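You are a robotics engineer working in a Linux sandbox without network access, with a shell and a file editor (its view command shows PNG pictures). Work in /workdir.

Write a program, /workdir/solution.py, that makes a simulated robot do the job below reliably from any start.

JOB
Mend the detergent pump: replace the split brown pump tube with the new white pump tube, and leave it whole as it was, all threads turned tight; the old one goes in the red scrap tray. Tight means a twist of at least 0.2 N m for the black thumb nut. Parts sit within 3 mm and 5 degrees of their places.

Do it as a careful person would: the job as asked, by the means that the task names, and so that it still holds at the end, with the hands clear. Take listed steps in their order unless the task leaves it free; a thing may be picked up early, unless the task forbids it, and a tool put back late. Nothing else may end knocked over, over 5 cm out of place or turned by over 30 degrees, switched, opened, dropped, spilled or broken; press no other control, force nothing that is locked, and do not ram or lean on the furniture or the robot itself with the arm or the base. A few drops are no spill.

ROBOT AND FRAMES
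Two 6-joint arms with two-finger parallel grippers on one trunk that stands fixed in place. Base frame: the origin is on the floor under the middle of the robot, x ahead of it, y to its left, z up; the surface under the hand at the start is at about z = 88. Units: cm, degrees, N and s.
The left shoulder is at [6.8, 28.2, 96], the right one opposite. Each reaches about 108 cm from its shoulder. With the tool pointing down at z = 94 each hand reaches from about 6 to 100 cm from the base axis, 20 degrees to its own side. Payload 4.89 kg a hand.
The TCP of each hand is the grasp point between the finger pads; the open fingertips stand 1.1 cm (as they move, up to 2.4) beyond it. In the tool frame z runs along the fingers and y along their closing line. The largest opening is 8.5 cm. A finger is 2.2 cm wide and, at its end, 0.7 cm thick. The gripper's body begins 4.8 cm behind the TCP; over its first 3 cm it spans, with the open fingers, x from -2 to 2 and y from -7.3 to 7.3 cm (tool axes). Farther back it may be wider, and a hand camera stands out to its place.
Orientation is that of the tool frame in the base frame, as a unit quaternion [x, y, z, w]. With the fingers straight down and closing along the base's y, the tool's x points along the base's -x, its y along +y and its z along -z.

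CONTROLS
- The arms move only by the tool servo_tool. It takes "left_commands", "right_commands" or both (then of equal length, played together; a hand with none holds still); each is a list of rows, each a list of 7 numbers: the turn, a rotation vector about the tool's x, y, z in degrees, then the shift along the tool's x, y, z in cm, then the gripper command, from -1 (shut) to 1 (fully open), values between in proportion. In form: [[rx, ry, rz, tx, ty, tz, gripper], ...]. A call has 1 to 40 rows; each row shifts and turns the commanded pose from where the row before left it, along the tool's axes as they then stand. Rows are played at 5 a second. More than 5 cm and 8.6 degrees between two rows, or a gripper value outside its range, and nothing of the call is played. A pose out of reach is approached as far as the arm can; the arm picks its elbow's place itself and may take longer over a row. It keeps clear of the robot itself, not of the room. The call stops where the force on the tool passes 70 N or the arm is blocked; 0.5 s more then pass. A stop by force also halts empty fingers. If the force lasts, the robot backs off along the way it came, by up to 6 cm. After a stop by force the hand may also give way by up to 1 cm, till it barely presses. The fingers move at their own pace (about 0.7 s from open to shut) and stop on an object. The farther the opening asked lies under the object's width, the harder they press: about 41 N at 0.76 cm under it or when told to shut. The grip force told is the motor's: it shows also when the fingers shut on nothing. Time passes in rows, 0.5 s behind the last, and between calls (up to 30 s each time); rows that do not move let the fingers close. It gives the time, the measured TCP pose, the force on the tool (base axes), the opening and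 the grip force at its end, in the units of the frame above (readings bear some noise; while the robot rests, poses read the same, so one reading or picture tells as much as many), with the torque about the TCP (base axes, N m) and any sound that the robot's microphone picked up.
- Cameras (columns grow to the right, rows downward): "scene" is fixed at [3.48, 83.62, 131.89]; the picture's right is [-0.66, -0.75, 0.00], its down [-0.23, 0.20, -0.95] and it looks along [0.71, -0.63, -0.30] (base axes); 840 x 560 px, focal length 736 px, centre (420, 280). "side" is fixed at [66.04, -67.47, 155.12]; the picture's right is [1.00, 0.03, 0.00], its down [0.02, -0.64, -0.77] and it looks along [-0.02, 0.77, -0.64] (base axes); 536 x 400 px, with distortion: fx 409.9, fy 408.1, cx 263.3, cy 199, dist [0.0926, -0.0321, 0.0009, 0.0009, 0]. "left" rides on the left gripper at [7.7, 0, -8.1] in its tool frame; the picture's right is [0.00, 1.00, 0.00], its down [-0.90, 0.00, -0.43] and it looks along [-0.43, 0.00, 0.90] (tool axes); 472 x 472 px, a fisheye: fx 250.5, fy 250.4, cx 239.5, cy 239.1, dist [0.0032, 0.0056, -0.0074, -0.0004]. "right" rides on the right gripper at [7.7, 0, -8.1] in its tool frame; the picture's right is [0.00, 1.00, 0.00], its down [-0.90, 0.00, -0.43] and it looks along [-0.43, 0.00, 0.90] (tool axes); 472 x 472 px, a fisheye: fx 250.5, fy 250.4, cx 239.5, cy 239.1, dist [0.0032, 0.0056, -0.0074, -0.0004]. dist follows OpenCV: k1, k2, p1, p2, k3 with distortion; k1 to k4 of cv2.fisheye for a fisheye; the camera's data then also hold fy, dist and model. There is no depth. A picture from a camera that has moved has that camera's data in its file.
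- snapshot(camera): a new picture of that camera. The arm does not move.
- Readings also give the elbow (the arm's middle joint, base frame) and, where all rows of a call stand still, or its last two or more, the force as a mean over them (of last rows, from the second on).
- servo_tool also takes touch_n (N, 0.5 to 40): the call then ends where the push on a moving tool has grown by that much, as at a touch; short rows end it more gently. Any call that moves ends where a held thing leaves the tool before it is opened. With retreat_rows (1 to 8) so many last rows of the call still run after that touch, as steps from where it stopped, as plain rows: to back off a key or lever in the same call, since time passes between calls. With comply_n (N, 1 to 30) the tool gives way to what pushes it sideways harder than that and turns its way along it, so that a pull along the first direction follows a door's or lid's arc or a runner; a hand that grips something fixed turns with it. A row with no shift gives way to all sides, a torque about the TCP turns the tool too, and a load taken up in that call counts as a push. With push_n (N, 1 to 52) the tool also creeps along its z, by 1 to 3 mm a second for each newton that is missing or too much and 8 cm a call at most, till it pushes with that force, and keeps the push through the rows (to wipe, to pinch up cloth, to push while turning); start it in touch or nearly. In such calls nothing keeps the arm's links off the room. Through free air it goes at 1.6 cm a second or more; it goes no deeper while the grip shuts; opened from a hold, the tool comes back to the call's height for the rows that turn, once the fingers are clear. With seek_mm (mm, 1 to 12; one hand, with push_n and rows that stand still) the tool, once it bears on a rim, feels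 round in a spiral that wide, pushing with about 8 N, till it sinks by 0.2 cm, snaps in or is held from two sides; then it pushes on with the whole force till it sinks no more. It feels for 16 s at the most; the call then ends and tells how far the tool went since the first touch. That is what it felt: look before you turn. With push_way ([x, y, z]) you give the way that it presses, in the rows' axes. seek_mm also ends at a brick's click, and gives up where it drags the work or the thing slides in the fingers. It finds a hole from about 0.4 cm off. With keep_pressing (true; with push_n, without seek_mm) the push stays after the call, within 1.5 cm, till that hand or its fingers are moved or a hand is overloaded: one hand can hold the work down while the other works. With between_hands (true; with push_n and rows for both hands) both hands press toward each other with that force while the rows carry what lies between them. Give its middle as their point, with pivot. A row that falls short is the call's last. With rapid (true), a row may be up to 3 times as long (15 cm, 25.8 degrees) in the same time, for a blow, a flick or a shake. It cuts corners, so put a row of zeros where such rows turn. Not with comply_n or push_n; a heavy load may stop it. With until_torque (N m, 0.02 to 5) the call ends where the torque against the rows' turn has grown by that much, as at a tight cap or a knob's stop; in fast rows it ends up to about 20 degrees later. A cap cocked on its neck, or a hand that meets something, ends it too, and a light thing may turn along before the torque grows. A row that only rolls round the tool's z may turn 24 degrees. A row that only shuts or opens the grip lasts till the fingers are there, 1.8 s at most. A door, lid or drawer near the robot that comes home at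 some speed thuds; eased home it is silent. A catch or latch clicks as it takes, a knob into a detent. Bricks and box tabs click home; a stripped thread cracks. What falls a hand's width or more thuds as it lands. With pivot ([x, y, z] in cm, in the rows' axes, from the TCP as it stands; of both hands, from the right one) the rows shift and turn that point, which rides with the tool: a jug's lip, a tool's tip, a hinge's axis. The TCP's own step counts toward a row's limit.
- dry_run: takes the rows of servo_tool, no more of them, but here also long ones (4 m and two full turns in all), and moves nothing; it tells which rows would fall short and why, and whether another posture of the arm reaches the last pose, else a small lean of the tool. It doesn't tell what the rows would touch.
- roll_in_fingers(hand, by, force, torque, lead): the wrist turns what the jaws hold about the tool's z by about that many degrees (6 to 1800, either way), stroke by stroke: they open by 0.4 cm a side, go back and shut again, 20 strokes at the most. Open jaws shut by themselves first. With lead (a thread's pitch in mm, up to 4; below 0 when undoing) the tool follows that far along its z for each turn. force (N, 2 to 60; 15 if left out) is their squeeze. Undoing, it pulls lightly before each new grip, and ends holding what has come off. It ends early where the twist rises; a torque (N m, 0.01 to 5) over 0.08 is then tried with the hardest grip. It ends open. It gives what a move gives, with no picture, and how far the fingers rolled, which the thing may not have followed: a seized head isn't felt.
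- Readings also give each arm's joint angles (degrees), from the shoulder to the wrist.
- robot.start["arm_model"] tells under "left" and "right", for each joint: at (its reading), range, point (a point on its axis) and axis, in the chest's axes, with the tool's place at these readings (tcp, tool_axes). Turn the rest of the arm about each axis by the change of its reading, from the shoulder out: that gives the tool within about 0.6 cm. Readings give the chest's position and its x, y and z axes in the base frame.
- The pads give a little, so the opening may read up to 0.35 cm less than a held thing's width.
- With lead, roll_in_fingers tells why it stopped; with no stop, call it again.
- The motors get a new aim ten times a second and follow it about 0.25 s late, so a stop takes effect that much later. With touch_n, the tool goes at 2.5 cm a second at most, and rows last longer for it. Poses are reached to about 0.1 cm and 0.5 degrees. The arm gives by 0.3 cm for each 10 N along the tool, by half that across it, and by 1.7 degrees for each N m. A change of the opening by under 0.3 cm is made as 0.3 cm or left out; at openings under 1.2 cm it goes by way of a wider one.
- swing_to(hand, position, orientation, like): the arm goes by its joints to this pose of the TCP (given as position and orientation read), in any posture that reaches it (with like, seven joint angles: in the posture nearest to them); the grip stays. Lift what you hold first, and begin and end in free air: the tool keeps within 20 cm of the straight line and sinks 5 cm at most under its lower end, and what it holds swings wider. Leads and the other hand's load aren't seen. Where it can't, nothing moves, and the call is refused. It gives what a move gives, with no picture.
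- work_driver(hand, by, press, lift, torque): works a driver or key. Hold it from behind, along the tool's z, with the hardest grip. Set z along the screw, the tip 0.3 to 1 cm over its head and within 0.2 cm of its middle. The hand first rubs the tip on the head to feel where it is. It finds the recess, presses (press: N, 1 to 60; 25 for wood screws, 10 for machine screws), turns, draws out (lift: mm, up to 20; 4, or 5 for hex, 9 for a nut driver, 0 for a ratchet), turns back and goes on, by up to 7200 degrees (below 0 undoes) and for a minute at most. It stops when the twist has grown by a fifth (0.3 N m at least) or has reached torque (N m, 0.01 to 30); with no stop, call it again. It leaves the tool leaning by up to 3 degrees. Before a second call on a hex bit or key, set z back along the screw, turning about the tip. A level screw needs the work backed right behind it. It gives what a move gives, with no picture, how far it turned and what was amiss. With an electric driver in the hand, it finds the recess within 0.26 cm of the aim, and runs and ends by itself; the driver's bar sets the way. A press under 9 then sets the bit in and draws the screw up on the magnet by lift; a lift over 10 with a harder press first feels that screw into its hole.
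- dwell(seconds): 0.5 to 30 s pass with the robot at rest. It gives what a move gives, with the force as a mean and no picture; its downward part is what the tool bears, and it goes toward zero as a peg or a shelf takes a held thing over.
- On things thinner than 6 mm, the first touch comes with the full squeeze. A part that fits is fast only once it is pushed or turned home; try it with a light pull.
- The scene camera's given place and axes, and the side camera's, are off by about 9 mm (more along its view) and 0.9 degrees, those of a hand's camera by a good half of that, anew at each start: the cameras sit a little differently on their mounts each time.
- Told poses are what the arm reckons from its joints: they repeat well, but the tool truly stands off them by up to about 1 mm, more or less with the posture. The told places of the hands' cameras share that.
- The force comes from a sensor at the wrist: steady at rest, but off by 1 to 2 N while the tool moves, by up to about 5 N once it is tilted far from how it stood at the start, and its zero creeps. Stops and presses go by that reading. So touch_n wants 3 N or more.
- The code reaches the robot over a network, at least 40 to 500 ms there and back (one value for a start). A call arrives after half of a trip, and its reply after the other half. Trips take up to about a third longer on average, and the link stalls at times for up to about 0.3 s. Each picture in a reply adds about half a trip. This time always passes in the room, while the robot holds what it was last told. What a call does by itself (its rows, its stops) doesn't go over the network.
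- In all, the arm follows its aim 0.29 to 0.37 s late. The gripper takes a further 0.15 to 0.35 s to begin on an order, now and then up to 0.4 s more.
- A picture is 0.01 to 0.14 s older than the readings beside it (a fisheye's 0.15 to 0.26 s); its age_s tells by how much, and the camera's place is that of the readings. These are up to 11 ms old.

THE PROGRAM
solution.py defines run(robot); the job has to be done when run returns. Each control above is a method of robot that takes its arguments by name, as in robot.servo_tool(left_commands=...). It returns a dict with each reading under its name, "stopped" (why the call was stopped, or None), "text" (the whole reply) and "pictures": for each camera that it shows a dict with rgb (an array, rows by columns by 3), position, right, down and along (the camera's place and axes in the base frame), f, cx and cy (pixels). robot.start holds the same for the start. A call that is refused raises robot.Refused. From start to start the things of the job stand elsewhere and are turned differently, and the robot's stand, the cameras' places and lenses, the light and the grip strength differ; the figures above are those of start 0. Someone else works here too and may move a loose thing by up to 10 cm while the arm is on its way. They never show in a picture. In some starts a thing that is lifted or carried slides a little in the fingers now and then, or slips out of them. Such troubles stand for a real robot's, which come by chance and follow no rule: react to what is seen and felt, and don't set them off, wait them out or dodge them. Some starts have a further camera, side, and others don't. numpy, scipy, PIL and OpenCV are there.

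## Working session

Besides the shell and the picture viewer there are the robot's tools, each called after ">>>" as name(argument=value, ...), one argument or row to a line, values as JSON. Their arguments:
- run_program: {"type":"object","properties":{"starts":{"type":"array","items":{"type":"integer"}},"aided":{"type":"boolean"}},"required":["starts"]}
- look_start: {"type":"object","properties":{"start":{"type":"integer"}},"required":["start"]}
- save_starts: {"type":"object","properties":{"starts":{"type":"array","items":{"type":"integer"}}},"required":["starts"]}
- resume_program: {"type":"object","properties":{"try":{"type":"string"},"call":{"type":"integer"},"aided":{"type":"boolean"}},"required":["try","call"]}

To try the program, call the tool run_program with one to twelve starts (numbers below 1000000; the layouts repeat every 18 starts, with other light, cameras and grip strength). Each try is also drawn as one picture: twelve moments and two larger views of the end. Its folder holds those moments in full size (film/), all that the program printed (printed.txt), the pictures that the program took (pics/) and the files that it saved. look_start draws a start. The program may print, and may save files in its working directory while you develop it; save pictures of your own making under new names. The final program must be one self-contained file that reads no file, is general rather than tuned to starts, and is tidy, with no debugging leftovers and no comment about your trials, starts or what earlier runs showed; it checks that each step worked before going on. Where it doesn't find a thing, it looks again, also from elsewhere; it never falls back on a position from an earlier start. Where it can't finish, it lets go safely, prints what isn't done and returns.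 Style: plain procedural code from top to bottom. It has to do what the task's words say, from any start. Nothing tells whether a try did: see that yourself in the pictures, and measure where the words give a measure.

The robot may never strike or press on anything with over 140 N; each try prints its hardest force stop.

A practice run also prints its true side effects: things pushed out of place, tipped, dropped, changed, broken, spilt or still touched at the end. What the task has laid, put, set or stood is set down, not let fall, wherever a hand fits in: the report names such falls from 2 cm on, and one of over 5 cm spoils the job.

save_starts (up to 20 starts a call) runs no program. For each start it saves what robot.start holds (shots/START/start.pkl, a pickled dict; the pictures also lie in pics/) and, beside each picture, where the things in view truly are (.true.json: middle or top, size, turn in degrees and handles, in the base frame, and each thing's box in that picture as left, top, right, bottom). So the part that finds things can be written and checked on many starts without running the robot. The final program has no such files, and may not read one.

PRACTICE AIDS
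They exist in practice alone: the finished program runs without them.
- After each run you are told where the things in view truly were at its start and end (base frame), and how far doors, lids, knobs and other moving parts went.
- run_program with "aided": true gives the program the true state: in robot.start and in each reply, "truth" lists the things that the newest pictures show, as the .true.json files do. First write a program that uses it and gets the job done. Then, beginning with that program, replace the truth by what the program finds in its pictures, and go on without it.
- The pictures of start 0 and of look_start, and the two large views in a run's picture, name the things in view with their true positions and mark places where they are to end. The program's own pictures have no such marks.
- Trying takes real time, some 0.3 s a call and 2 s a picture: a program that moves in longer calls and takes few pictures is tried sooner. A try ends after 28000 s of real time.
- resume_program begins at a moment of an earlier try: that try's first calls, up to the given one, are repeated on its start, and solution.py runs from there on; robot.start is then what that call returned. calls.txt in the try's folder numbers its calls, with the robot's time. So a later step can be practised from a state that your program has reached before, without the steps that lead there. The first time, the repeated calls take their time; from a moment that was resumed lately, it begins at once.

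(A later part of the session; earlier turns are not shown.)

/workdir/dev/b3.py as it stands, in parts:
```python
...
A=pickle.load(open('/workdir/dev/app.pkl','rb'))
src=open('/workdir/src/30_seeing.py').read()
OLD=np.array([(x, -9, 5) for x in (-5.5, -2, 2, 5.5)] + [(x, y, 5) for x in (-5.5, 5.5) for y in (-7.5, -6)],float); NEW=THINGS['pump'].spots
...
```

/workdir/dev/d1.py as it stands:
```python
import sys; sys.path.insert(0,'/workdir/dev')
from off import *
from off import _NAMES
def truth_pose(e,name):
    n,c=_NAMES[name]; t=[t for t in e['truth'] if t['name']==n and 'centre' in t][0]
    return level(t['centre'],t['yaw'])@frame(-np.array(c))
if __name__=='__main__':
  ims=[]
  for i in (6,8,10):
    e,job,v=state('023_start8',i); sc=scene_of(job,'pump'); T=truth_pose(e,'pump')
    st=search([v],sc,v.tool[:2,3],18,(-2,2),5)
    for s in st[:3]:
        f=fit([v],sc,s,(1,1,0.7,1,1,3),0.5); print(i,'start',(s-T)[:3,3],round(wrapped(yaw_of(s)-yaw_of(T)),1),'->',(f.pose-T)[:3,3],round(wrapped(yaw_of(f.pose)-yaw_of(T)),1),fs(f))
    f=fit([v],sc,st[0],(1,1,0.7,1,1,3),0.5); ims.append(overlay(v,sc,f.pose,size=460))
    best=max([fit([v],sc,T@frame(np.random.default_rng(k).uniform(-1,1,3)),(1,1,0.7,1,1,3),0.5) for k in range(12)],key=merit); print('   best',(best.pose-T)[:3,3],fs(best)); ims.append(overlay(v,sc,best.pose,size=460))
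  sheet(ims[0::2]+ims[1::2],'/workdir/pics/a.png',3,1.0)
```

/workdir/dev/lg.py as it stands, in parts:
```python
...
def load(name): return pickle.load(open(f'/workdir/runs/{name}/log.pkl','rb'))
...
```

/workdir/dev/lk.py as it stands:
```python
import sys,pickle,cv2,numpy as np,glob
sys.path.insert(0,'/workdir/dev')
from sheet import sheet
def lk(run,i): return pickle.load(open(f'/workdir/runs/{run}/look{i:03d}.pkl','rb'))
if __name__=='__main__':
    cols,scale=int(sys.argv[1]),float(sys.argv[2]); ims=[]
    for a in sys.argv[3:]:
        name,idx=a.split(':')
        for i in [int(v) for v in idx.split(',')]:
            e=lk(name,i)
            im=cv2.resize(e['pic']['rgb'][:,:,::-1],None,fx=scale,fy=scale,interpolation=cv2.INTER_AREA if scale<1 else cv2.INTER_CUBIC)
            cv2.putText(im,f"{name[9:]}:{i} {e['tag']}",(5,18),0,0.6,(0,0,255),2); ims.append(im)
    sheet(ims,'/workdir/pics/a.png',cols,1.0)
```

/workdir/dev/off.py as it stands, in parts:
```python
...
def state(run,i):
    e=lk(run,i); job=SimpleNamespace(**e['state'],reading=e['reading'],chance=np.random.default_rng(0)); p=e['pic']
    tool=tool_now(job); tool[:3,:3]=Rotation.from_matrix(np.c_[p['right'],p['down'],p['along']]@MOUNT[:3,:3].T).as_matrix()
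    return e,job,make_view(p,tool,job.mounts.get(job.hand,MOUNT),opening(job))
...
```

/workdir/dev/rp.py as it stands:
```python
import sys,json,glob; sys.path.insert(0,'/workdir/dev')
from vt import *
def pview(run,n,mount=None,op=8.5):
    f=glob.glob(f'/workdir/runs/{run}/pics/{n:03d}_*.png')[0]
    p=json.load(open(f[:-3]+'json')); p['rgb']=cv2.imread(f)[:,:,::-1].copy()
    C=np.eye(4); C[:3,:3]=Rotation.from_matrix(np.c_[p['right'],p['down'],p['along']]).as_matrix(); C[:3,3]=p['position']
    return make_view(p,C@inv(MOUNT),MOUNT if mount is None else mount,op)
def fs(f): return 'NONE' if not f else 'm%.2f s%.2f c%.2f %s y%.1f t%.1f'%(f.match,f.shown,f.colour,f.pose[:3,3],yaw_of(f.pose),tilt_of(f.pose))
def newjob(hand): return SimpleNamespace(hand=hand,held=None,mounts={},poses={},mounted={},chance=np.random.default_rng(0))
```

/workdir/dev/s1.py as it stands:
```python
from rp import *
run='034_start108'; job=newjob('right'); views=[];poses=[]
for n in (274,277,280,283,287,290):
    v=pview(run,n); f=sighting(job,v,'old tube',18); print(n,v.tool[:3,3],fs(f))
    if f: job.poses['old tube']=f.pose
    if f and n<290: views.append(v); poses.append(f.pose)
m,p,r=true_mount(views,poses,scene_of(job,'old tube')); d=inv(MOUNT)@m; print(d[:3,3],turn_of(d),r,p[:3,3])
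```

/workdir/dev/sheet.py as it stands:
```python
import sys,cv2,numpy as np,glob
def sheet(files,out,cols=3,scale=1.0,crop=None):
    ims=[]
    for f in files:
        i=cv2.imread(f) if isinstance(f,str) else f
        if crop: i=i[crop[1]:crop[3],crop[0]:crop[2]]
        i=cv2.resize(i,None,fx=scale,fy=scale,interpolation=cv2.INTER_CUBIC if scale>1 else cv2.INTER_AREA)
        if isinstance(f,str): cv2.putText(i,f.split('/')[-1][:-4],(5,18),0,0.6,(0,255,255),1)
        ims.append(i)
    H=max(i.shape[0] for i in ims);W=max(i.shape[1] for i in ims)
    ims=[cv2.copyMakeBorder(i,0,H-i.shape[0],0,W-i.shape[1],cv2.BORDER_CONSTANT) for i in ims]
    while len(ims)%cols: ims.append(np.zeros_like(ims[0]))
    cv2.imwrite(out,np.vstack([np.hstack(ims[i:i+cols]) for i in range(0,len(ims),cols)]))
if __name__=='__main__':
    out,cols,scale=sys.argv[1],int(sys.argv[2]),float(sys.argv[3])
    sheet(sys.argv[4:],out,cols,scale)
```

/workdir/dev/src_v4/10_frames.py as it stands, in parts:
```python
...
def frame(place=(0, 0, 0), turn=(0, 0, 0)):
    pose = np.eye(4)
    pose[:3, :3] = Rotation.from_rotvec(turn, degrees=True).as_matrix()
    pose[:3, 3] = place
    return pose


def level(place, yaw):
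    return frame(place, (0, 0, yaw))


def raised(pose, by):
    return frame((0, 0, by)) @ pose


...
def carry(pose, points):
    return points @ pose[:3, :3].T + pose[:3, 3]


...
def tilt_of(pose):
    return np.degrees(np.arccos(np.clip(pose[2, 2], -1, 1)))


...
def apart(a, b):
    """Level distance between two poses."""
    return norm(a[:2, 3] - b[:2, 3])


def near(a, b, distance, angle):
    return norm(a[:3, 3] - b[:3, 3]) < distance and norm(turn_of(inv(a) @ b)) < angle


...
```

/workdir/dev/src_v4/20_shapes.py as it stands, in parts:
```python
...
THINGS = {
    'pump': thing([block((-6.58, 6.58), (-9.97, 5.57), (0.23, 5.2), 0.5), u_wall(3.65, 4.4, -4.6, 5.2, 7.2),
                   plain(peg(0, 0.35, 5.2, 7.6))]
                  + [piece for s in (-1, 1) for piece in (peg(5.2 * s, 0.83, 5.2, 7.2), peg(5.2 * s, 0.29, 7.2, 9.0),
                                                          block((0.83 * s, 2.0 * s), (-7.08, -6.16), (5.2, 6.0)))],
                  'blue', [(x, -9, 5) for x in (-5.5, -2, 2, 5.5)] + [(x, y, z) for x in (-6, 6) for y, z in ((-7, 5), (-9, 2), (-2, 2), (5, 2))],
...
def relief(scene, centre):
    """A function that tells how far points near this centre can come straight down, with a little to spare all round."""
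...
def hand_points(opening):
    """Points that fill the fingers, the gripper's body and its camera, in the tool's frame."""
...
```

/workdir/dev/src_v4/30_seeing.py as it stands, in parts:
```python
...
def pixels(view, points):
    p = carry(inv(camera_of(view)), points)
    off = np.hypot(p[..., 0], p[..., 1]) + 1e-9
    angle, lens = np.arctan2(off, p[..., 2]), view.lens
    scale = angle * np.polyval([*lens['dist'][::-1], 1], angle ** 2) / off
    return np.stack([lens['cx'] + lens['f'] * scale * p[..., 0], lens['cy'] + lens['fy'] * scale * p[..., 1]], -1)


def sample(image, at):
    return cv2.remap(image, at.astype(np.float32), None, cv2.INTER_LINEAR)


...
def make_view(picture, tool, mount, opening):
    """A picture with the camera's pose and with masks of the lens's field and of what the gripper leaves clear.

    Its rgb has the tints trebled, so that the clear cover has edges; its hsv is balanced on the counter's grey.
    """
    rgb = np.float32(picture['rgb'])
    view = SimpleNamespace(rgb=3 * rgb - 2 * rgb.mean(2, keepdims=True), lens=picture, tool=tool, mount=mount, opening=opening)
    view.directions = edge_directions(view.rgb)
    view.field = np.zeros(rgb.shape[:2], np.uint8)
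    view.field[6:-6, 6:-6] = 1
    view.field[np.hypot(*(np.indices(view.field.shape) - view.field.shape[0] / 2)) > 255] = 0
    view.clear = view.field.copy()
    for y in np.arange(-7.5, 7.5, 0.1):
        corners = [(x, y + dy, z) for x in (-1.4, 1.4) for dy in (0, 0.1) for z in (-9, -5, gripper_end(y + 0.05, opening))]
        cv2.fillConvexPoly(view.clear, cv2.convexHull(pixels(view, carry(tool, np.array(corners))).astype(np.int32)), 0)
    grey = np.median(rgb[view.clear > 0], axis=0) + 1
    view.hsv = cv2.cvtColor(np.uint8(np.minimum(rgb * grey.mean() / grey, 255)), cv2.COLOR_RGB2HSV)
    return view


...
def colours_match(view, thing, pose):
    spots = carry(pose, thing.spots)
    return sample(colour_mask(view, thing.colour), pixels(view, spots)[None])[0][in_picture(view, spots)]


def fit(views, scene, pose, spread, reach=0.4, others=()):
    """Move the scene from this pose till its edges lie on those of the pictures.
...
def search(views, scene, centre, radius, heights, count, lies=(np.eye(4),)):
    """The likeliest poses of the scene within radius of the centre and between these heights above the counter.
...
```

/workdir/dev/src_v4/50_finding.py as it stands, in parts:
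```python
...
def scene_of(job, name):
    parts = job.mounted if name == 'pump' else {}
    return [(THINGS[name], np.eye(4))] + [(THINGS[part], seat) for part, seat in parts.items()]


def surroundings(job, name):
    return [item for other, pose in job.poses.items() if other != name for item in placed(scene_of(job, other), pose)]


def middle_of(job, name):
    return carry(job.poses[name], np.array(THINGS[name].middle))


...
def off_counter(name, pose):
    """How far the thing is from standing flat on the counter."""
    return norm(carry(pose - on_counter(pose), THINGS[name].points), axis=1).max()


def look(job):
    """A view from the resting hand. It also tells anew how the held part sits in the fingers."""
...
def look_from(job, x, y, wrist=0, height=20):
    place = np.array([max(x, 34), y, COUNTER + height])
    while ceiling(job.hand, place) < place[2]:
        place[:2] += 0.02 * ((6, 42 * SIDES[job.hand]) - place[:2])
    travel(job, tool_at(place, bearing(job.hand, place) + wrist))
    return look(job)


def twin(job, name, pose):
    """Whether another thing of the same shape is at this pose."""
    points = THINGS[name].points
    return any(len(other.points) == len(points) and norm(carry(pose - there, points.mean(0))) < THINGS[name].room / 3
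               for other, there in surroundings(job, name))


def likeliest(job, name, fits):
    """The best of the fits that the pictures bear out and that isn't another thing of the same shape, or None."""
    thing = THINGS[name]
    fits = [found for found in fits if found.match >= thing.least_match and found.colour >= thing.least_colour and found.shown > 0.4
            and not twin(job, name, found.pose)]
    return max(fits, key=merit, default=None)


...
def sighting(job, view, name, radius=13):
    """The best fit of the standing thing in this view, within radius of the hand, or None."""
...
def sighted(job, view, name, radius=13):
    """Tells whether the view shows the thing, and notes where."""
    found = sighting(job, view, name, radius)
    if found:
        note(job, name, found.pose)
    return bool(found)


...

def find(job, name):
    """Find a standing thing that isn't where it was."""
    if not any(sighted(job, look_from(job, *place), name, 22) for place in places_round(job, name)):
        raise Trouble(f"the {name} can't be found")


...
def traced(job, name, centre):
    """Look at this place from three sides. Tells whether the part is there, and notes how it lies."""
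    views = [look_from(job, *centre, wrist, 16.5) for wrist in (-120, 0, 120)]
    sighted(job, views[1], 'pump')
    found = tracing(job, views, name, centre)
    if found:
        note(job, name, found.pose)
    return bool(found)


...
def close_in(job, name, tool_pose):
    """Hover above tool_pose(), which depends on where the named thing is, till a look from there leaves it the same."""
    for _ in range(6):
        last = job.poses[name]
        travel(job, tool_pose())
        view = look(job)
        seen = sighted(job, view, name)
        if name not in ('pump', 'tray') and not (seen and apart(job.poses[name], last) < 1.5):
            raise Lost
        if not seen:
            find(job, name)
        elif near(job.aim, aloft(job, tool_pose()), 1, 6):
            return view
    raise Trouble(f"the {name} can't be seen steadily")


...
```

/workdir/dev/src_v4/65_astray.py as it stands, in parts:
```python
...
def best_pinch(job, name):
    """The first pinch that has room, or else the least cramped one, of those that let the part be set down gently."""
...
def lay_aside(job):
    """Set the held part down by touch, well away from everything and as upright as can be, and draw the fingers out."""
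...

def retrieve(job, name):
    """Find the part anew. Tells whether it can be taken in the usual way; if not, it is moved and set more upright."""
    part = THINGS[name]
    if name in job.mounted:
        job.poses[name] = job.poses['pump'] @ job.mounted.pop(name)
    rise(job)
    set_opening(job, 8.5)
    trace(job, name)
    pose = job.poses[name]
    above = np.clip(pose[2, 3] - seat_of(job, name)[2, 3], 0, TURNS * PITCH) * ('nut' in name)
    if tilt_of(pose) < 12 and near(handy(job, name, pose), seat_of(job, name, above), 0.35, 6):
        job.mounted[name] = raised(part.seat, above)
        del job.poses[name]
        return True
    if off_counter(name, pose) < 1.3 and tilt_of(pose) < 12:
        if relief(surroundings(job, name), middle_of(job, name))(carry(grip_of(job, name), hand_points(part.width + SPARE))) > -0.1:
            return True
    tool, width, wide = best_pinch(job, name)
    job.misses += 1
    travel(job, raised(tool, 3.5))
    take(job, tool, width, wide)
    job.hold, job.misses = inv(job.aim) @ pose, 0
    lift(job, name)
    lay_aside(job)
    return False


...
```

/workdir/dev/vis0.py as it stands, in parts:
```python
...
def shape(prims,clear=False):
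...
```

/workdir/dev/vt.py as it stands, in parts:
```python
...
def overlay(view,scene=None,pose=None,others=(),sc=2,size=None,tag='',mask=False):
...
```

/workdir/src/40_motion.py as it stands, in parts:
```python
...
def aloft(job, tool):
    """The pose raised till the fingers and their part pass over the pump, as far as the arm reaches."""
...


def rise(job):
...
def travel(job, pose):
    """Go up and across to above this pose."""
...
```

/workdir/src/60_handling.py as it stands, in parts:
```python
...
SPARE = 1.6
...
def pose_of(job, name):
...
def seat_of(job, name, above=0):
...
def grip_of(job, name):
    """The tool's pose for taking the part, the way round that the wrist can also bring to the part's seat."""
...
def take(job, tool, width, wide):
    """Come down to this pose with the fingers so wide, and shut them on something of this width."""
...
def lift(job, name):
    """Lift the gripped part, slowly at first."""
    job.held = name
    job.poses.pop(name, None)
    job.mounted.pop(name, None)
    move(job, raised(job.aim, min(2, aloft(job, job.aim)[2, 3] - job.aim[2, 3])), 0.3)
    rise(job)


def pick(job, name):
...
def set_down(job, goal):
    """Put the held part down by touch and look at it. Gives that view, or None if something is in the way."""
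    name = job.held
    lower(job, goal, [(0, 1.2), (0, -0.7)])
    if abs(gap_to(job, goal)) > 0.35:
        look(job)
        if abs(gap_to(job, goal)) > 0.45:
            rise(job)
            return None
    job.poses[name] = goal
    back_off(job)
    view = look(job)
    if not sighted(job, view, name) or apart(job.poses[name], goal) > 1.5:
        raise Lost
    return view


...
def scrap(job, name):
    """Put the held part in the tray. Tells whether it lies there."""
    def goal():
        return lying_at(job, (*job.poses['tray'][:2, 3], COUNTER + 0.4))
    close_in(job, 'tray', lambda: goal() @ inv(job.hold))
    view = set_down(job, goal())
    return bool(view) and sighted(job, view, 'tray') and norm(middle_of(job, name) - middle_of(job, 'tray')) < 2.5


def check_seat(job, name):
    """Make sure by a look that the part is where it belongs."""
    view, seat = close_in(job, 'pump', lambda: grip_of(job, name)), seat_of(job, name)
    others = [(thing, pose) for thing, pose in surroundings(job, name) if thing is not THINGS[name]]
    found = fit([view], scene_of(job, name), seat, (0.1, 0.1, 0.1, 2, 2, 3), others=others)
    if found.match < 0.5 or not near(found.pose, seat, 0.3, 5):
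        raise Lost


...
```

View /workdir/pics/a.png

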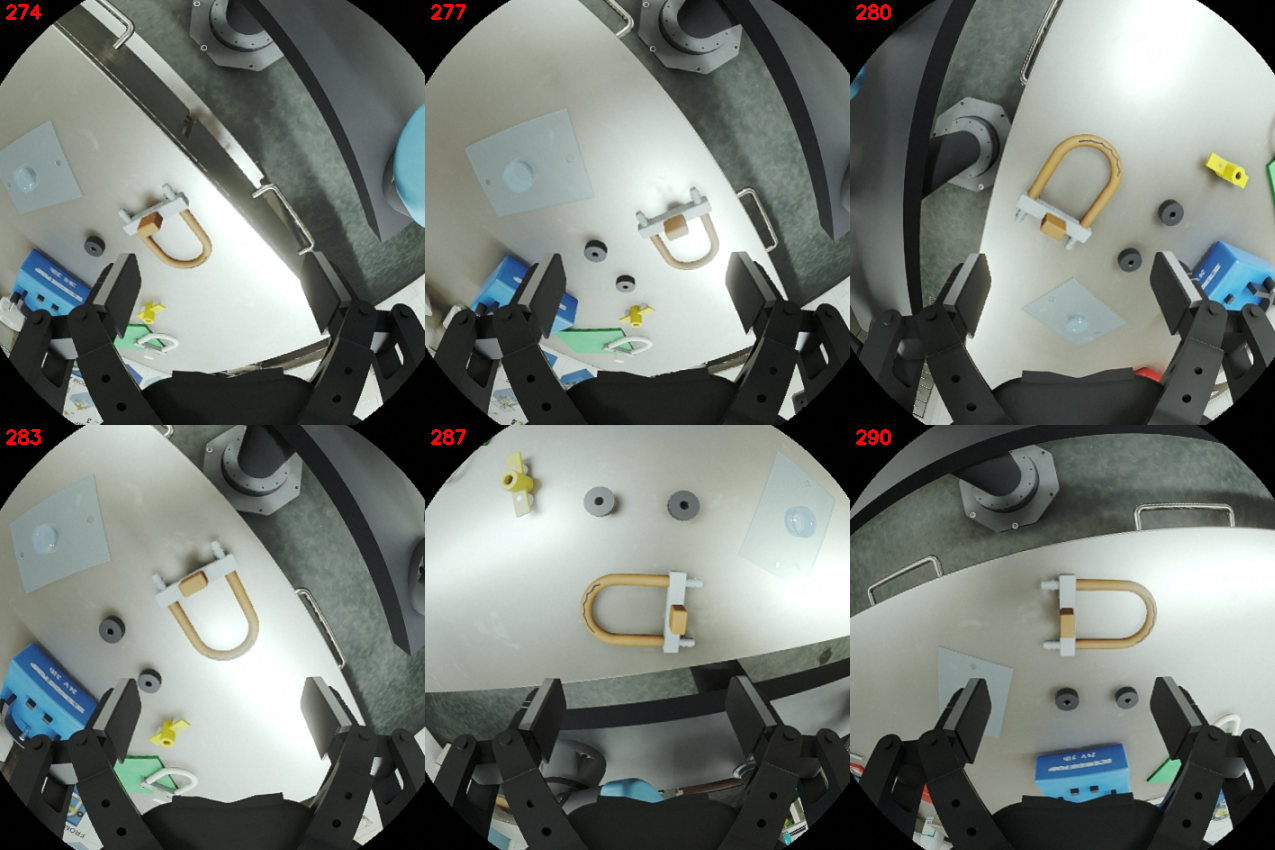

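```bash
cd /workdir; cat >> dev/s1.py <<'EOF'
job.mounts['right']=m
job.poses['tray']=level((72.9,-19.1,88),-120)
_fit=fit
import rp,vt
for n in (340,355,369):
    v=pview(run,n,m)
    for z in (88.4,88.0):
        P=level((72.9,-18.5,z),8)@frame((0,1.3,0))
        f=fit([v],scene_of(job,'old tube'),P,(0.5, 0.5, 0.03, 0.1, 0.1, 3),0.5); print(n,z,fs(f))
    print('  free',fs(fit([v],scene_of(job,'old tube'),P,(0.5, 0.5, 0.5, 2, 2, 3),0.5)))
    job.poses['old tube']=level((72.9,-18.5,88.4),8)@frame((0,1.3,0))
    print('  sighting',fs(sighting(job,v,'old tube')),'| tray',fs(sighting(job,v,'tray')))
    sp=carry(P,THINGS['old tube'].spots); print(sample(v.hsv,pixels(v,sp)[None])[0].tolist())
EOF
cd dev; python s1.py | tail -n +8
```

```text
340 88.4 m0.88 s1.00 c0.07 [ 72.78 -17.19  88.43] y7.4 t0.0
340 88.0 m0.78 s1.00 c0.18 [ 72.87 -17.15  88.16] y7.5 t0.1
  free m0.88 s1.00 c0.05 [ 72.76 -17.2   88.47] y7.5 t0.1
  sighting NONE | tray m0.90 s0.97 c0.91 [ 72.99 -19.15  88.11] y60.3 t0.2
[[25, 118, 163], [23, 120, 155], [23, 122, 157], [22, 135, 152], [27, 95, 171], [33, 55, 178], [30, 72, 176], [30, 73, 168], [29, 82, 172], [29, 85, 174], [20, 131, 136], [23, 125, 152], [24, 118, 162], [28, 101, 166], [28, 102, 167]]
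355 88.4 m0.84 s1.00 c0.06 [ 72.78 -17.2   88.44] y7.5 t0.0
355 88.0 m0.76 s1.00 c0.14 [ 72.86 -17.14  88.18] y7.7 t0.1
  free m0.86 s1.00 c0.07 [ 72.74 -17.23  88.52] y7.5 t0.5
  sighting NONE | tray m0.91 s0.98 c0.83 [ 72.99 -19.15  88.12] y-119.8 t0.2
[[24, 118, 158], [23, 121, 153], [23, 123, 152], [23, 134, 152], [27, 91, 165], [32, 51, 181], [29, 76, 172], [30, 68, 167], [29, 82, 171], [29, 87, 175], [19, 125, 127], [22, 125, 150], [24, 116, 159], [29, 103, 165], [28, 104, 164]]
369 88.4 m0.89 s1.00 c0.02 [ 72.77 -17.2   88.44] y7.5 t0.0
369 88.0 m0.83 s1.00 c0.10 [ 72.87 -17.16  88.17] y7.7 t0.1
  free m0.90 s1.00 c0.01 [ 72.74 -17.21  88.5 ] y7.6 t0.1
  sighting NONE | tray m0.92 s0.98 c0.83 [ 72.98 -19.16  88.12] y-119.8 t0.2
[[25, 119, 157], [23, 120, 152], [24, 122, 150], [24, 135, 153], [27, 89, 164], [32, 51, 174], [30, 71, 170], [29, 74, 160], [29, 84, 165], [28, 86, 168], [20, 134, 134], [23, 121, 146], [24, 117, 155], [28, 101, 161], [28, 103, 161]]
```

```bash
cd /workdir; cat > dev/s2.py <<'EOF'
import re,glob,collections,numpy as np
D=collections.defaultdict(list)
for f in sorted(glob.glob('/workdir/runs/0[23][0-9]_*/dev.txt')):
    if int(f.split('/')[3][:3])<23: continue
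    phase='';held=''
    for l in open(f):
        m=re.match(r'#\d+ t\d+ (\w+) ?(.*)',l)
        if m: phase=m.group(1); part=m.group(2).strip()
        m=re.search(r'see (pump|tray|old tube|new tube|rotor|cover|first nut|second nut) (NONE|\[.*?\] y\S+ m(\S+) s(\S+) c(\S+))',l)
        if m and phase not in('survey','retrieve','find'):
            k=(m.group(1).replace('first ','').replace('second ',''),phase, part.replace('first ','').replace('second ','') if m.group(1)=='pump' and phase in('mount','pick') else '')
            D[k].append((np.nan,)*3 if m.group(2)=='NONE' else tuple(float(m.group(i)) for i in (3,4,5)))
        m=re.search(r'seat m(\S+) s(\S+)',l)
        if m: D[('SEAT',part.replace('first ','').replace('second ',''),'')].append((float(m.group(1)),float(m.group(2)),1))
for k,v in sorted(D.items()):
    v=np.array(v); ok=v[np.isfinite(v[:,0])]
    if len(ok): print(k,len(v),'none',len(v)-len(ok),'match',np.percentile(ok[:,0],[0,10,50]).round(2),'shown',ok[:,1].min(),'colour',np.percentile(ok[:,2],[0,10,50]).round(2))
EOF
python dev/s2.py; cat dev/b1.py | head -60
```

```text
('SEAT', 'cover', '') 12 none 0 match [0.73 0.73 0.78] shown 0.92 colour [1. 1. 1.]
('SEAT', 'new tube', '') 12 none 0 match [0.79 0.83 0.87] shown 0.77 colour [1. 1. 1.]
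('SEAT', 'nut', '') 56 none 0 match [0.6  0.65 0.76] shown 1.0 colour [1. 1. 1.]
('SEAT', 'rotor', '') 12 none 0 match [0.83 0.86 0.88] shown 0.96 colour [1. 1. 1.]
('cover', 'park', '') 15 none 0 match [0.84 0.88 0.9 ] shown 1.0 colour [1. 1. 1.]
('cover', 'pick', '') 14 none 0 match [0.87 0.89 0.91] shown 1.0 colour [1. 1. 1.]
('new tube', 'pick', '') 16 none 0 match [0.83 0.84 0.88] shown 1.0 colour [1. 1. 1.]
('nut', 'park', '') 64 none 0 match [0.89 0.94 0.97] shown 1.0 colour [0.06 1.   1.  ]
('nut', 'pick', '') 123 none 0 match [0.78 0.93 0.96] shown 1.0 colour [0. 0. 1.]
('old tube', 'calibrate', '') 60 none 0 match [0.71 0.83 0.9 ] shown 0.9 colour [0.6  0.95 1.  ]
('old tube', 'park', '') 12 none 0 match [0.84 0.86 0.9 ] shown 1.0 colour [1. 1. 1.]
('old tube', 'pick', '') 17 none 0 match [0.83 0.87 0.91] shown 1.0 colour [0.63 1.   1.  ]
('old tube', 'scrap', '') 12 none 0 match [0.83 0.83 0.88] shown 1.0 colour [0.64 0.97 1.  ]
('pump', 'calibrate', '') 198 none 7 match [0.45 0.74 0.81] shown 0.63 colour [0.45 0.66 0.83]
('pump', 'mount', 'cover') 24 none 0 match [0.61 0.62 0.72] shown 0.88 colour [0.64 0.71 0.8 ]
('pump', 'mount', 'new tube') 24 none 0 match [0.81 0.82 0.87] shown 0.78 colour [0.78 0.82 0.9 ]
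('pump', 'mount', 'nut') 73 none 0 match [0.71 0.76 0.82] shown 0.57 colour [0.45 0.75 0.86]
('pump', 'mount', 'rotor') 24 none 0 match [0.81 0.82 0.86] shown 0.76 colour [0.7  0.75 0.9 ]
('pump', 'pick', 'cover') 17 none 0 match [0.74 0.76 0.81] shown 0.96 colour [0.66 0.74 0.82]
('pump', 'pick', 'new tube') 1 none 0 match [0.89 0.89 0.89] shown 0.92 colour [0.86 0.86 0.86]
('pump', 'pick', 'nut') 75 none 0 match [0.72 0.77 0.84] shown 0.8 colour [0.42 0.7  0.83]
('pump', 'pick', 'old tube') 16 none 0 match [0.85 0.86 0.9 ] shown 0.91 colour [0.84 0.88 0.91]
('pump', 'pick', 'rotor') 19 none 0 match [0.83 0.84 0.88] shown 0.97 colour [0.73 0.78 0.82]
('pump', 'tighten', '') 120 none 0 match [0.71 0.75 0.82] shown 0.79 colour [0.42 0.67 0.82]
('rotor', 'park', '') 15 none 0 match [0.91 0.91 0.93] shown 1.0 colour [1. 1. 1.]
('rotor', 'pick', '') 17 none 0 match [0.9  0.91 0.92] shown 1.0 colour [1. 1. 1.]
('tray', 'scrap', '') 31 none 0 match [0.61 0.79 0.87] shown 0.8 colour [0.64 0.73 0.82]
import sys; sys.path.insert(0,'/workdir/dev')
from off import *
from off import _NAMES
from d1 import truth_pose
import vt
G=vt.tracing.__globals__
from multiprocessing import Pool
cv2.setNumThreads(1)
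def cases(runs):
    out=[]
    for run in runs:
        for f in sorted(glob.glob(f'/workdir/runs/{run}/look*.pkl'))[:24]:
            i=int(f[-7:-4]); e=lk(run,i)
            if e['state']['hand'] in e['state']['mounts'] or not e['truth']: continue
            for n in ('pump','new tube','tray'):
                try: T=truth_pose(e,n)
                except IndexError: continue
                tool=np.array(e['reading'][e['cam']+'_position'])
                if norm(T[:2,3]-tool[:2])<24 and (n=='pump' or not e['state']['poses']) and (tool[0]>40 and tool[2]<110): out.append((run,i,n))
    return out
def one(a):
    (run,i,n),opts=a; G.update(opts)
    e,job,v=state(run,i); job.poses={}; t=time.time()
    f=sighting(job,v,n,28 if not e['state']['poses'] else 18); T=truth_pose(e,n)
    return (f.match if f else 0, norm((f.pose-T)[:2,3]) if f else 0, abs(wrapped(2*(yaw_of(f.pose)-yaw_of(T)))/2) if f else 0,time.time()-t)
if __name__=='__main__':
    runs=sys.argv[1].split(','); C=cases(runs); V=eval(sys.argv[2])
    with Pool(2) as p: R=np.array([p.map(one,[(c,o) for c in C]) for o in V])
    best=R[:,:,0].max(0)
    for n in ('pump','new tube','tray'):
        k=np.array([c[2]==n for c in C])
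        for o,r in zip(V,R): print(n,o,'n',k.sum(),'none',(r[k,0]==0).sum(),'subopt',((r[k,0]>0)&(r[k,0]<best[k]-.1)).sum(),'wrong',((r[k,1]>3.5)|(r[k,2]>6)).sum(),'mean m %.2f'%r[k,0][r[k,0]>0].mean(),'t %.1f'%r[k,3].mean())
    for j,c in enumerate(C):
        if R[-1,j,0]<max(best[j]-.1,0.01) or R[-1,j,1]>3.5 or R[-1,j,2]>6: print(c,R[:,j,0],R[-1,j,1:3])
```

```bash
cd /workdir; cat > dev/seq.py <<'EOF'
import sys,glob,json,numpy as np
for run in sys.argv[1:]:
    out=[]
    for f in sorted(glob.glob(f'/workdir/runs/{run}/pics/*.json'))[4:]:
        p=json.load(open(f)); R=np.c_[p['right'],p['down'],p['along']]
        t=np.array(p['position'])+R@np.array([0,-(-0.9026*-7.7-0.4305*8.1)*-1,0.4305*7.7+0.9026*8.1])
        out.append((int(f.split('/')[-1][:3]),f.split('_')[-1][0],t))
    ev=[]; i=0
    while i<len(out)-2:
        if all(abs(o[2][2]-104.5)<0.4 for o in out[i:i+3]) and np.ptp([o[2][:2] for o in out[i:i+3]],axis=0).max()<1.5:
            ev.append('%d%s(%.0f,%.0f; before: %d)'%(out[i][0],out[i][1],*out[i][2][:2],out[i-1][0])); i+=3
        else: i+=1
    print(run,len(out),'traces:',' '.join(ev))
EOF
python dev/seq.py $(ls runs | grep '^034\|^029')
```

```text
029_start101 54 traces: 47l(71,38; before: 43)
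029_start105 54 traces: 47l(72,50; before: 43)
029_start106 54 traces: 47l(71,31; before: 43)
029_start107 54 traces: 46l(70,31; before: 42)
029_start96 63 traces: 46l(75,26; before: 42) 172l(60,8; before: 163) 240l(64,15; before: 228)
029_start97 54 traces: 47l(68,43; before: 43)
034_start108 105 traces: 47l(65,40; before: 43) 241l(40,22; before: 232) 301r(40,11; before: 290) 312r(41,21; before: 308) 345r(73,-19; before: 340) 359r(73,-19; before: 355) 373r(73,-19; before: 369) 387r(73,-19; before: 383) 401r(73,-19; before: 397) 415r(73,-19; before: 411) 429r(73,-19; before: 424) 442r(73,-19; before: 438) 456r(73,-19; before: 452) 470r(73,-19; before: 466) 484r(73,-19; before: 480) 497r(73,-19; before: 493) 511r(73,-19; before: 507) 525r(73,-19; before: 521)
034_start109 55 traces: 47l(86,32; before: 43)
034_start110 61 traces: 47l(76,46; before: 43) 345l(60,11; before: 334) 355l(51,14; before: 351)
034_start111 76 traces: 77l(74,53; before: 73) 321l(74,54; before: 310) 331l(73,61; before: 327) 353l(77,42; before: 341) 363l(75,51; before: 359)
034_start112 59 traces: 46l(82,51; before: 42) 301l(80,43; before: 288)
034_start113 54 traces: 47l(63,37; before: 43)
034_start116 54 traces: 46l(81,48; before: 42)
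034_start117 54 traces: 46l(81,35; before: 42)
034_start118 61 traces: 47l(71,44; before: 43) 322l(49,29; before: 311) 332l(53,34; before: 328)
034_start120 54 traces: 46l(76,41; before: 42)
034_start121 54 traces: 47l(75,37; before: 43)
034_start122 64 traces: 47l(85,36; before: 43) 218l(55,24; before: 210) 247l(55,24; before: 238)
```

```bash
cd /workdir; cat > dev/pc2.py <<'EOF'
import sys,cv2,glob
sys.path.insert(0,'/workdir/dev')
from sheet import sheet
cols,scale=int(sys.argv[1]),float(sys.argv[2]); ims=[]
for a in sys.argv[3:]:
    run,ns=a.split(':'); files=sorted(glob.glob(f'/workdir/runs/{run}/pics/*.png')); nums=[int(f.split('/')[-1].split('_')[0]) for f in files]
    for n in ns.split(','):
        k=nums.index(int(n.rstrip('+')))+n.count('+')
        im=cv2.imread(files[k])[:340,40:432]; im=cv2.resize(im,None,fx=scale,fy=scale,interpolation=cv2.INTER_AREA)
        cv2.putText(im,f'{run[9:]}:{nums[k]}',(5,18),0,0.6,(0,0,255),2); ims.append(im)
sheet(ims,'/workdir/pics/a.png',cols,1.0)
EOF
python dev/pc2.py 6 0.62 034_start111:310,331+,341,363+ 034_start110:334,355+ 034_start112:288,301+ 034_start118:311,332+ 034_start122:210,218+,238,247+ 029_start96:163,172+,228,240+ 034_start108:232,241+,290,312+
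```

```text
(no output)
```

View /workdir/pics/a.png

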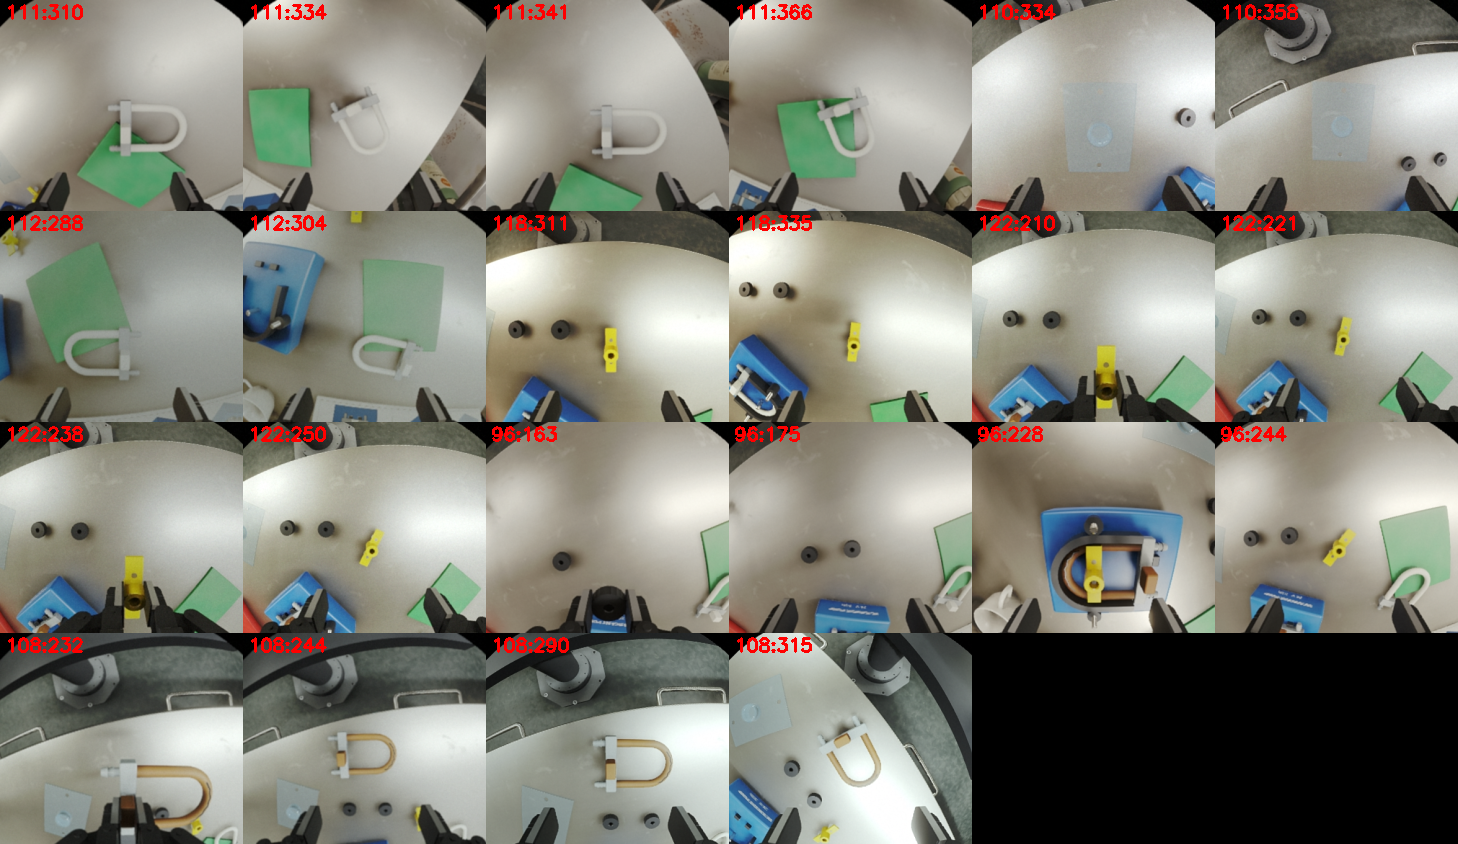

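```bash
cd /workdir; rm -rf dev/src_v5; cp -r src dev/src_v5; python - <<'EOF'
def sub(p,a,b):
    s=open(p).read(); assert s.count(a)==1,(p,a,s.count(a)); open(p,'w').write(s.replace(a,b))
sub('src/30_seeing.py',"grey = np.median(rgb[view.clear > 0], axis=0) + 1\n","grey = np.median(((rgb + 1) / (rgb + 1).mean(2, keepdims=True))[view.clear > 0], axis=0)\n")
sub('src/30_seeing.py',"np.minimum(rgb * grey.mean() / grey, 255)","np.minimum(rgb / grey, 255)")
sub('src/50_finding.py','''def likeliest(job, name, fits):
    """The best of the fits that the pictures bear out and that isn't another thing of the same shape, or None."""
    thing = THINGS[name]
    fits = [found for found in fits if found.match >= thing.least_match and found.colour >= thing.least_colour and found.shown > 0.4
            and not twin(job, name, found.pose)]
    return max(fits, key=merit, default=None)
''','''def borne_out(job, name, found):
    """Whether the pictures bear out this fit. Where the thing was expected, a close match makes up for a doubtful colour."""
    thing, expected = THINGS[name], name in job.poses and near(found.pose, job.poses[name], 1.5, 10)
    coloured = found.colour >= thing.least_colour or (expected and found.match >= thing.least_match + 0.15)
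    return found.match >= thing.least_match and coloured and found.shown > 0.4 and not twin(job, name, found.pose)


def likeliest(job, name, fits):
    return max((found for found in fits if borne_out(job, name, found)), key=merit, default=None)
''')
sub('src/50_finding.py','''def twin(job, name, pose):''','''def look_round(job, centre):
    return [look_from(job, *centre, wrist, 16.5) for wrist in (-120, 0, 120)]


def twin(job, name, pose):''')
sub('src/50_finding.py',"    views = [look_from(job, *centre, wrist, 16.5) for wrist in (-120, 0, 120)]\n","    views = look_round(job, centre)\n")
sub('src/50_finding.py','''    """Find a standing thing that isn't where it was."""''','''    """Find a standing thing, from above where it was or from round about."""''')
sub('src/50_finding.py','''till a look from there leaves it the same."""''','''till a new look leaves that the same."""''')
sub('src/50_finding.py','''            find(job, name)
        elif near(job.aim, aloft(job, tool_pose()), 1, 6):
''','''            find(job, name)
            travel(job, tool_pose())
        if near(view.tool, aloft(job, tool_pose()), 1, 6):
''')
sub('src/60_handling.py','''    """Put the held part down by touch and look at it. Gives that view, or None if something is in the way."""''',
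'''    """Put the held part down by touch and see that it lies there. Tells whether the place was free."""''')
sub('src/60_handling.py','''            rise(job)
            return None
''','''            rise(job)
            return False
''')
sub('src/60_handling.py','''    view = look(job)
    if not sighted(job, view, name) or apart(job.poses[name], goal) > 1.5:
        raise Lost
    return view
''','''    seen = sighted(job, look(job), name) or traced(job, name, middle_of(job, name)[:2])
    if not seen or apart(job.poses[name], goal) > 1.5 or tilt_of(job.poses[name]) > 12:
        raise Lost
    return True
''')
sub('src/60_handling.py','''    view = set_down(job, goal())
    return bool(view) and sighted(job, view, 'tray') and norm(middle_of(job, name) - middle_of(job, 'tray')) < 2.5


def check_seat(job, name):
    """Make sure by a look that the part is where it belongs."""
    view, seat = close_in(job, 'pump', lambda: grip_of(job, name)), seat_of(job, name)
    others = [(thing, pose) for thing, pose in surroundings(job, name) if thing is not THINGS[name]]
    found = fit([view], scene_of(job, name), seat, (0.1, 0.1, 0.1, 2, 2, 3), others=others)
    if found.match < 0.5 or not near(found.pose, seat, 0.3, 5):
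        raise Lost
''','''    if not set_down(job, goal()):
        return False
    find(job, 'tray')
    return norm(middle_of(job, name) - middle_of(job, 'tray')) < 2.5


def seated(job, name, views):
    others = [(thing, pose) for thing, pose in surroundings(job, name) if thing is not THINGS[name]]
    found = fit(views, scene_of(job, name), seat_of(job, name), (0.1, 0.1, 0.1, 2, 2, 3), others=others)
    return found.match >= 0.5 and near(found.pose, seat_of(job, name), 0.3, 5)


def check_seat(job, name):
    """Make sure by a look, if need be from three sides, that the part is where it belongs."""
    view = close_in(job, 'pump', lambda: grip_of(job, name))
    if not seated(job, name, [view]) and not seated(job, name, look_round(job, seat_of(job, name)[:2, 3])):
        raise Lost
''')
sub('src/65_astray.py','''def retrieve(job, name):
    """Find the part anew. Tells whether it can be taken in the usual way; if not, it is moved and set more upright."""''',
'''def seize(job, name, tool, width, wide):
    """Take and lift a part that has just been traced."""
    job.misses += 1
    travel(job, raised(tool, 3.5))
    take(job, tool, width, wide)
    job.hold, job.misses = inv(job.aim) @ job.poses[name], 0
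    lift(job, name)


def retrieve(job, name):
    """Find the part anew. Tells whether it is in its seat or back in the hand; if not, it is moved and set more upright."""''')
sub('src/65_astray.py','''    if off_counter(name, pose) < 1.3 and tilt_of(pose) < 12:
        if relief(surroundings(job, name), middle_of(job, name))(carry(grip_of(job, name), hand_points(part.width + SPARE))) > -0.1:
            return True
    tool, width, wide = best_pinch(job, name)
    job.misses += 1
    travel(job, raised(tool, 3.5))
    take(job, tool, width, wide)
    job.hold, job.misses = inv(job.aim) @ pose, 0
    lift(job, name)
    lay_aside(job)
''','''    if off_counter(name, pose) < 1.3 and tilt_of(pose) < 12 and job.misses < 3:
        tool, wide = grip_of(job, name), part.width + SPARE
        if relief(surroundings(job, name), middle_of(job, name))(carry(tool, hand_points(wide))) > -0.1:
            job.poses[name] = pose_of(job, name)
            seize(job, name, tool, part.width, wide)
            return True
    seize(job, name, *best_pinch(job, name))
    lay_aside(job)
''')
EOF
cd dev; python s1.py | grep -v '^\[\[' | tail -n 12
cat > s3.py <<'EOF'
from off import *
from d1 import truth_pose
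import collections
D=collections.defaultdict(list)
for run in sorted(glob.glob('/workdir/runs/02[3-8]_*')):
    run=run.split('/')[-1]
    for f in sorted(glob.glob(f'/workdir/runs/{run}/look*.pkl'))[::4]:
        i=int(f[-7:-4]); e=lk(run,i)
        if e['state']['hand'] not in e['state']['mounts'] or not e['truth'] or e['state']['held']: continue
        e,job,v=state(run,i); new=v.hsv
        rgb=np.float32(e['pic']['rgb']); grey=np.median(rgb[v.clear>0],axis=0)+1
        old=cv2.cvtColor(np.uint8(np.minimum(rgb*grey.mean()/grey,255)),cv2.COLOR_RGB2HSV)
        for n in ('pump','tray','old tube','new tube','rotor'):
            if n not in job.poses: continue
            T=job.poses[n]
            try: TT=truth_pose(e,n)
            except IndexError: continue
            if apart(T,TT)>1 or apart(T,v.tool)>18: continue
            r=[]
            for h in (old,new):
                v.hsv=h; c=colours_match(v,THINGS[n],T)
                r.append(c.mean() if len(c)>4 else np.nan)
            if 'tube' in n:
                for h in (old,new):
                    v.hsv=h; c=colours_match(v,THINGS['old tube' if 'new' in n else 'new tube'],T); r.append(c.mean() if len(c)>4 else np.nan)
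            if np.isfinite(r).all(): D[n].append(r)
for n,r in D.items():
    r=np.array(r); print(n,len(r),'own colour old/new p0,p3,p10',np.percentile(r[:,:2],[0,3,10],axis=0).T.round(2).tolist(),'other colour p90,p100',np.percentile(r[:,2:],[90,100],axis=0).T.round(2).tolist() if r.shape[1]>2 else '')
EOF
time python s3.py
```

```text
340 88.4 m0.88 s1.00 c1.00 [ 72.78 -17.19  88.43] y7.4 t0.0
340 88.0 m0.79 s1.00 c1.00 [ 72.87 -17.15  88.16] y7.6 t0.1
  free m0.89 s1.00 c1.00 [ 72.76 -17.2   88.47] y7.5 t0.1
  sighting m0.88 s1.00 c1.00 [ 72.78 -17.19  88.43] y7.4 t0.0 | tray m0.90 s0.97 c0.92 [ 72.99 -19.15  88.11] y60.3 t0.2
355 88.4 m0.84 s1.00 c1.00 [ 72.78 -17.2   88.44] y7.5 t0.0
355 88.0 m0.76 s1.00 c1.00 [ 72.86 -17.14  88.18] y7.7 t0.1
  free m0.86 s1.00 c1.00 [ 72.74 -17.23  88.53] y7.5 t0.5
  sighting m0.84 s1.00 c1.00 [ 72.78 -17.2   88.44] y7.5 t0.0 | tray m0.91 s0.98 c0.83 [ 72.99 -19.15  88.12] y-119.8 t0.2
369 88.4 m0.90 s1.00 c1.00 [ 72.77 -17.21  88.44] y7.5 t0.0
369 88.0 m0.83 s1.00 c1.00 [ 72.87 -17.16  88.17] y7.7 t0.1
  free m0.91 s1.00 c1.00 [ 72.75 -17.21  88.5 ] y7.6 t0.1
  sighting m0.90 s1.00 c1.00 [ 72.77 -17.21  88.44] y7.5 t0.0 | tray m0.92 s0.98 c0.83 [ 72.98 -19.16  88.12] y-119.8 t0.2
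pump 218 own colour old/new p0,p3,p10 [[0.47, 0.56, 0.75], [0.55, 0.73, 0.78]] other colour p90,p100 
rotor 46 own colour old/new p0,p3,p10 [[0.33, 0.56, 0.66], [0.33, 0.56, 0.67]] other colour p90,p100 
new tube 72 own colour old/new p0,p3,p10 [[0.35, 0.51, 0.8], [0.31, 0.54, 0.79]] other colour p90,p100 [[0.11, 0.27], [0.07, 0.18]]
old tube 15 own colour old/new p0,p3,p10 [[0.2, 0.21, 0.23], [0.02, 0.11, 0.24]] other colour p90,p100 [[0.59, 0.77], [0.59, 0.77]]
tray 3 own colour old/new p0,p3,p10 [[0.78, 0.78, 0.79], [0.83, 0.84, 0.84]] other colour p90,p100 
real	0m23.519s
user	0m20.294s
sys	0m1.049s
```

```bash
cd /workdir/dev; cat > s4.py <<'EOF'
from off import *
from d1 import truth_pose
ims=[];allr=[]
for run in sorted(glob.glob('/workdir/runs/02[3-7]_*')):
    run=run.split('/')[-1]
    for f in sorted(glob.glob(f'/workdir/runs/{run}/look*.pkl')):
        i=int(f[-7:-4]); e=lk(run,i); n='old tube'
        if e['state']['hand'] not in e['state']['mounts'] or not e['truth'] or e['state']['held'] or n not in e['state']['poses']: continue
        e,job,v=state(run,i); T=job.poses[n]
        try: TT=truth_pose(e,n)
        except IndexError: continue
        if apart(T,TT)>1 or apart(T,v.tool)>18: continue
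        c=colours_match(v,THINGS[n],T)
        if len(c)>4:
            allr.append(c.mean())
            if c.mean()<0.6:
                sp=carry(T,THINGS[n].spots); h=sample(v.hsv,pixels(v,sp)[None])[0]
                print(run,i,'%.2f'%c.mean(),'d %.0f'%apart(T,v.tool),np.median(h,0),'match %.2f'%fit([v],scene_of(job,n),T,(.3,.3,.1,1,1,2)).match)
                ims.append(overlay(v,scene_of(job,n),T,size=220,tag=f'{run[9:]}:{i}'))
print(len(allr)); sheet(ims[:12],'/workdir/pics/a.png',6,1.0)
EOF
python s4.py
```

```text
025_start10 42 0.47 d 2 [ 22.  27. 167.] match 0.23
025_start10 43 0.53 d 2 [ 20.  38. 154.] match 0.16
025_start10 44 0.33 d 2 [ 93.  21. 178.] match 0.14
025_start12 31 0.07 d 2 [112.  23. 165.] match 0.22
025_start12 32 0.02 d 2 [ 21.  28. 150.] match 0.26
025_start12 33 0.07 d 2 [108.  34. 171.] match 0.26
025_start13 28 0.22 d 2 [104.  81. 155.] match 0.34
025_start13 29 0.19 d 2 [ 95.  47. 146.] match 0.25
025_start13 30 0.07 d 2 [110.  32. 181.] match 0.23
025_start13 38 0.59 d 5 [ 18.  37. 194.] match 0.95
026_start10 39 0.12 d 1 [ 21.   7. 169.] match 0.11
026_start10 40 0.26 d 1 [108.  21. 200.] match 0.12
67
```

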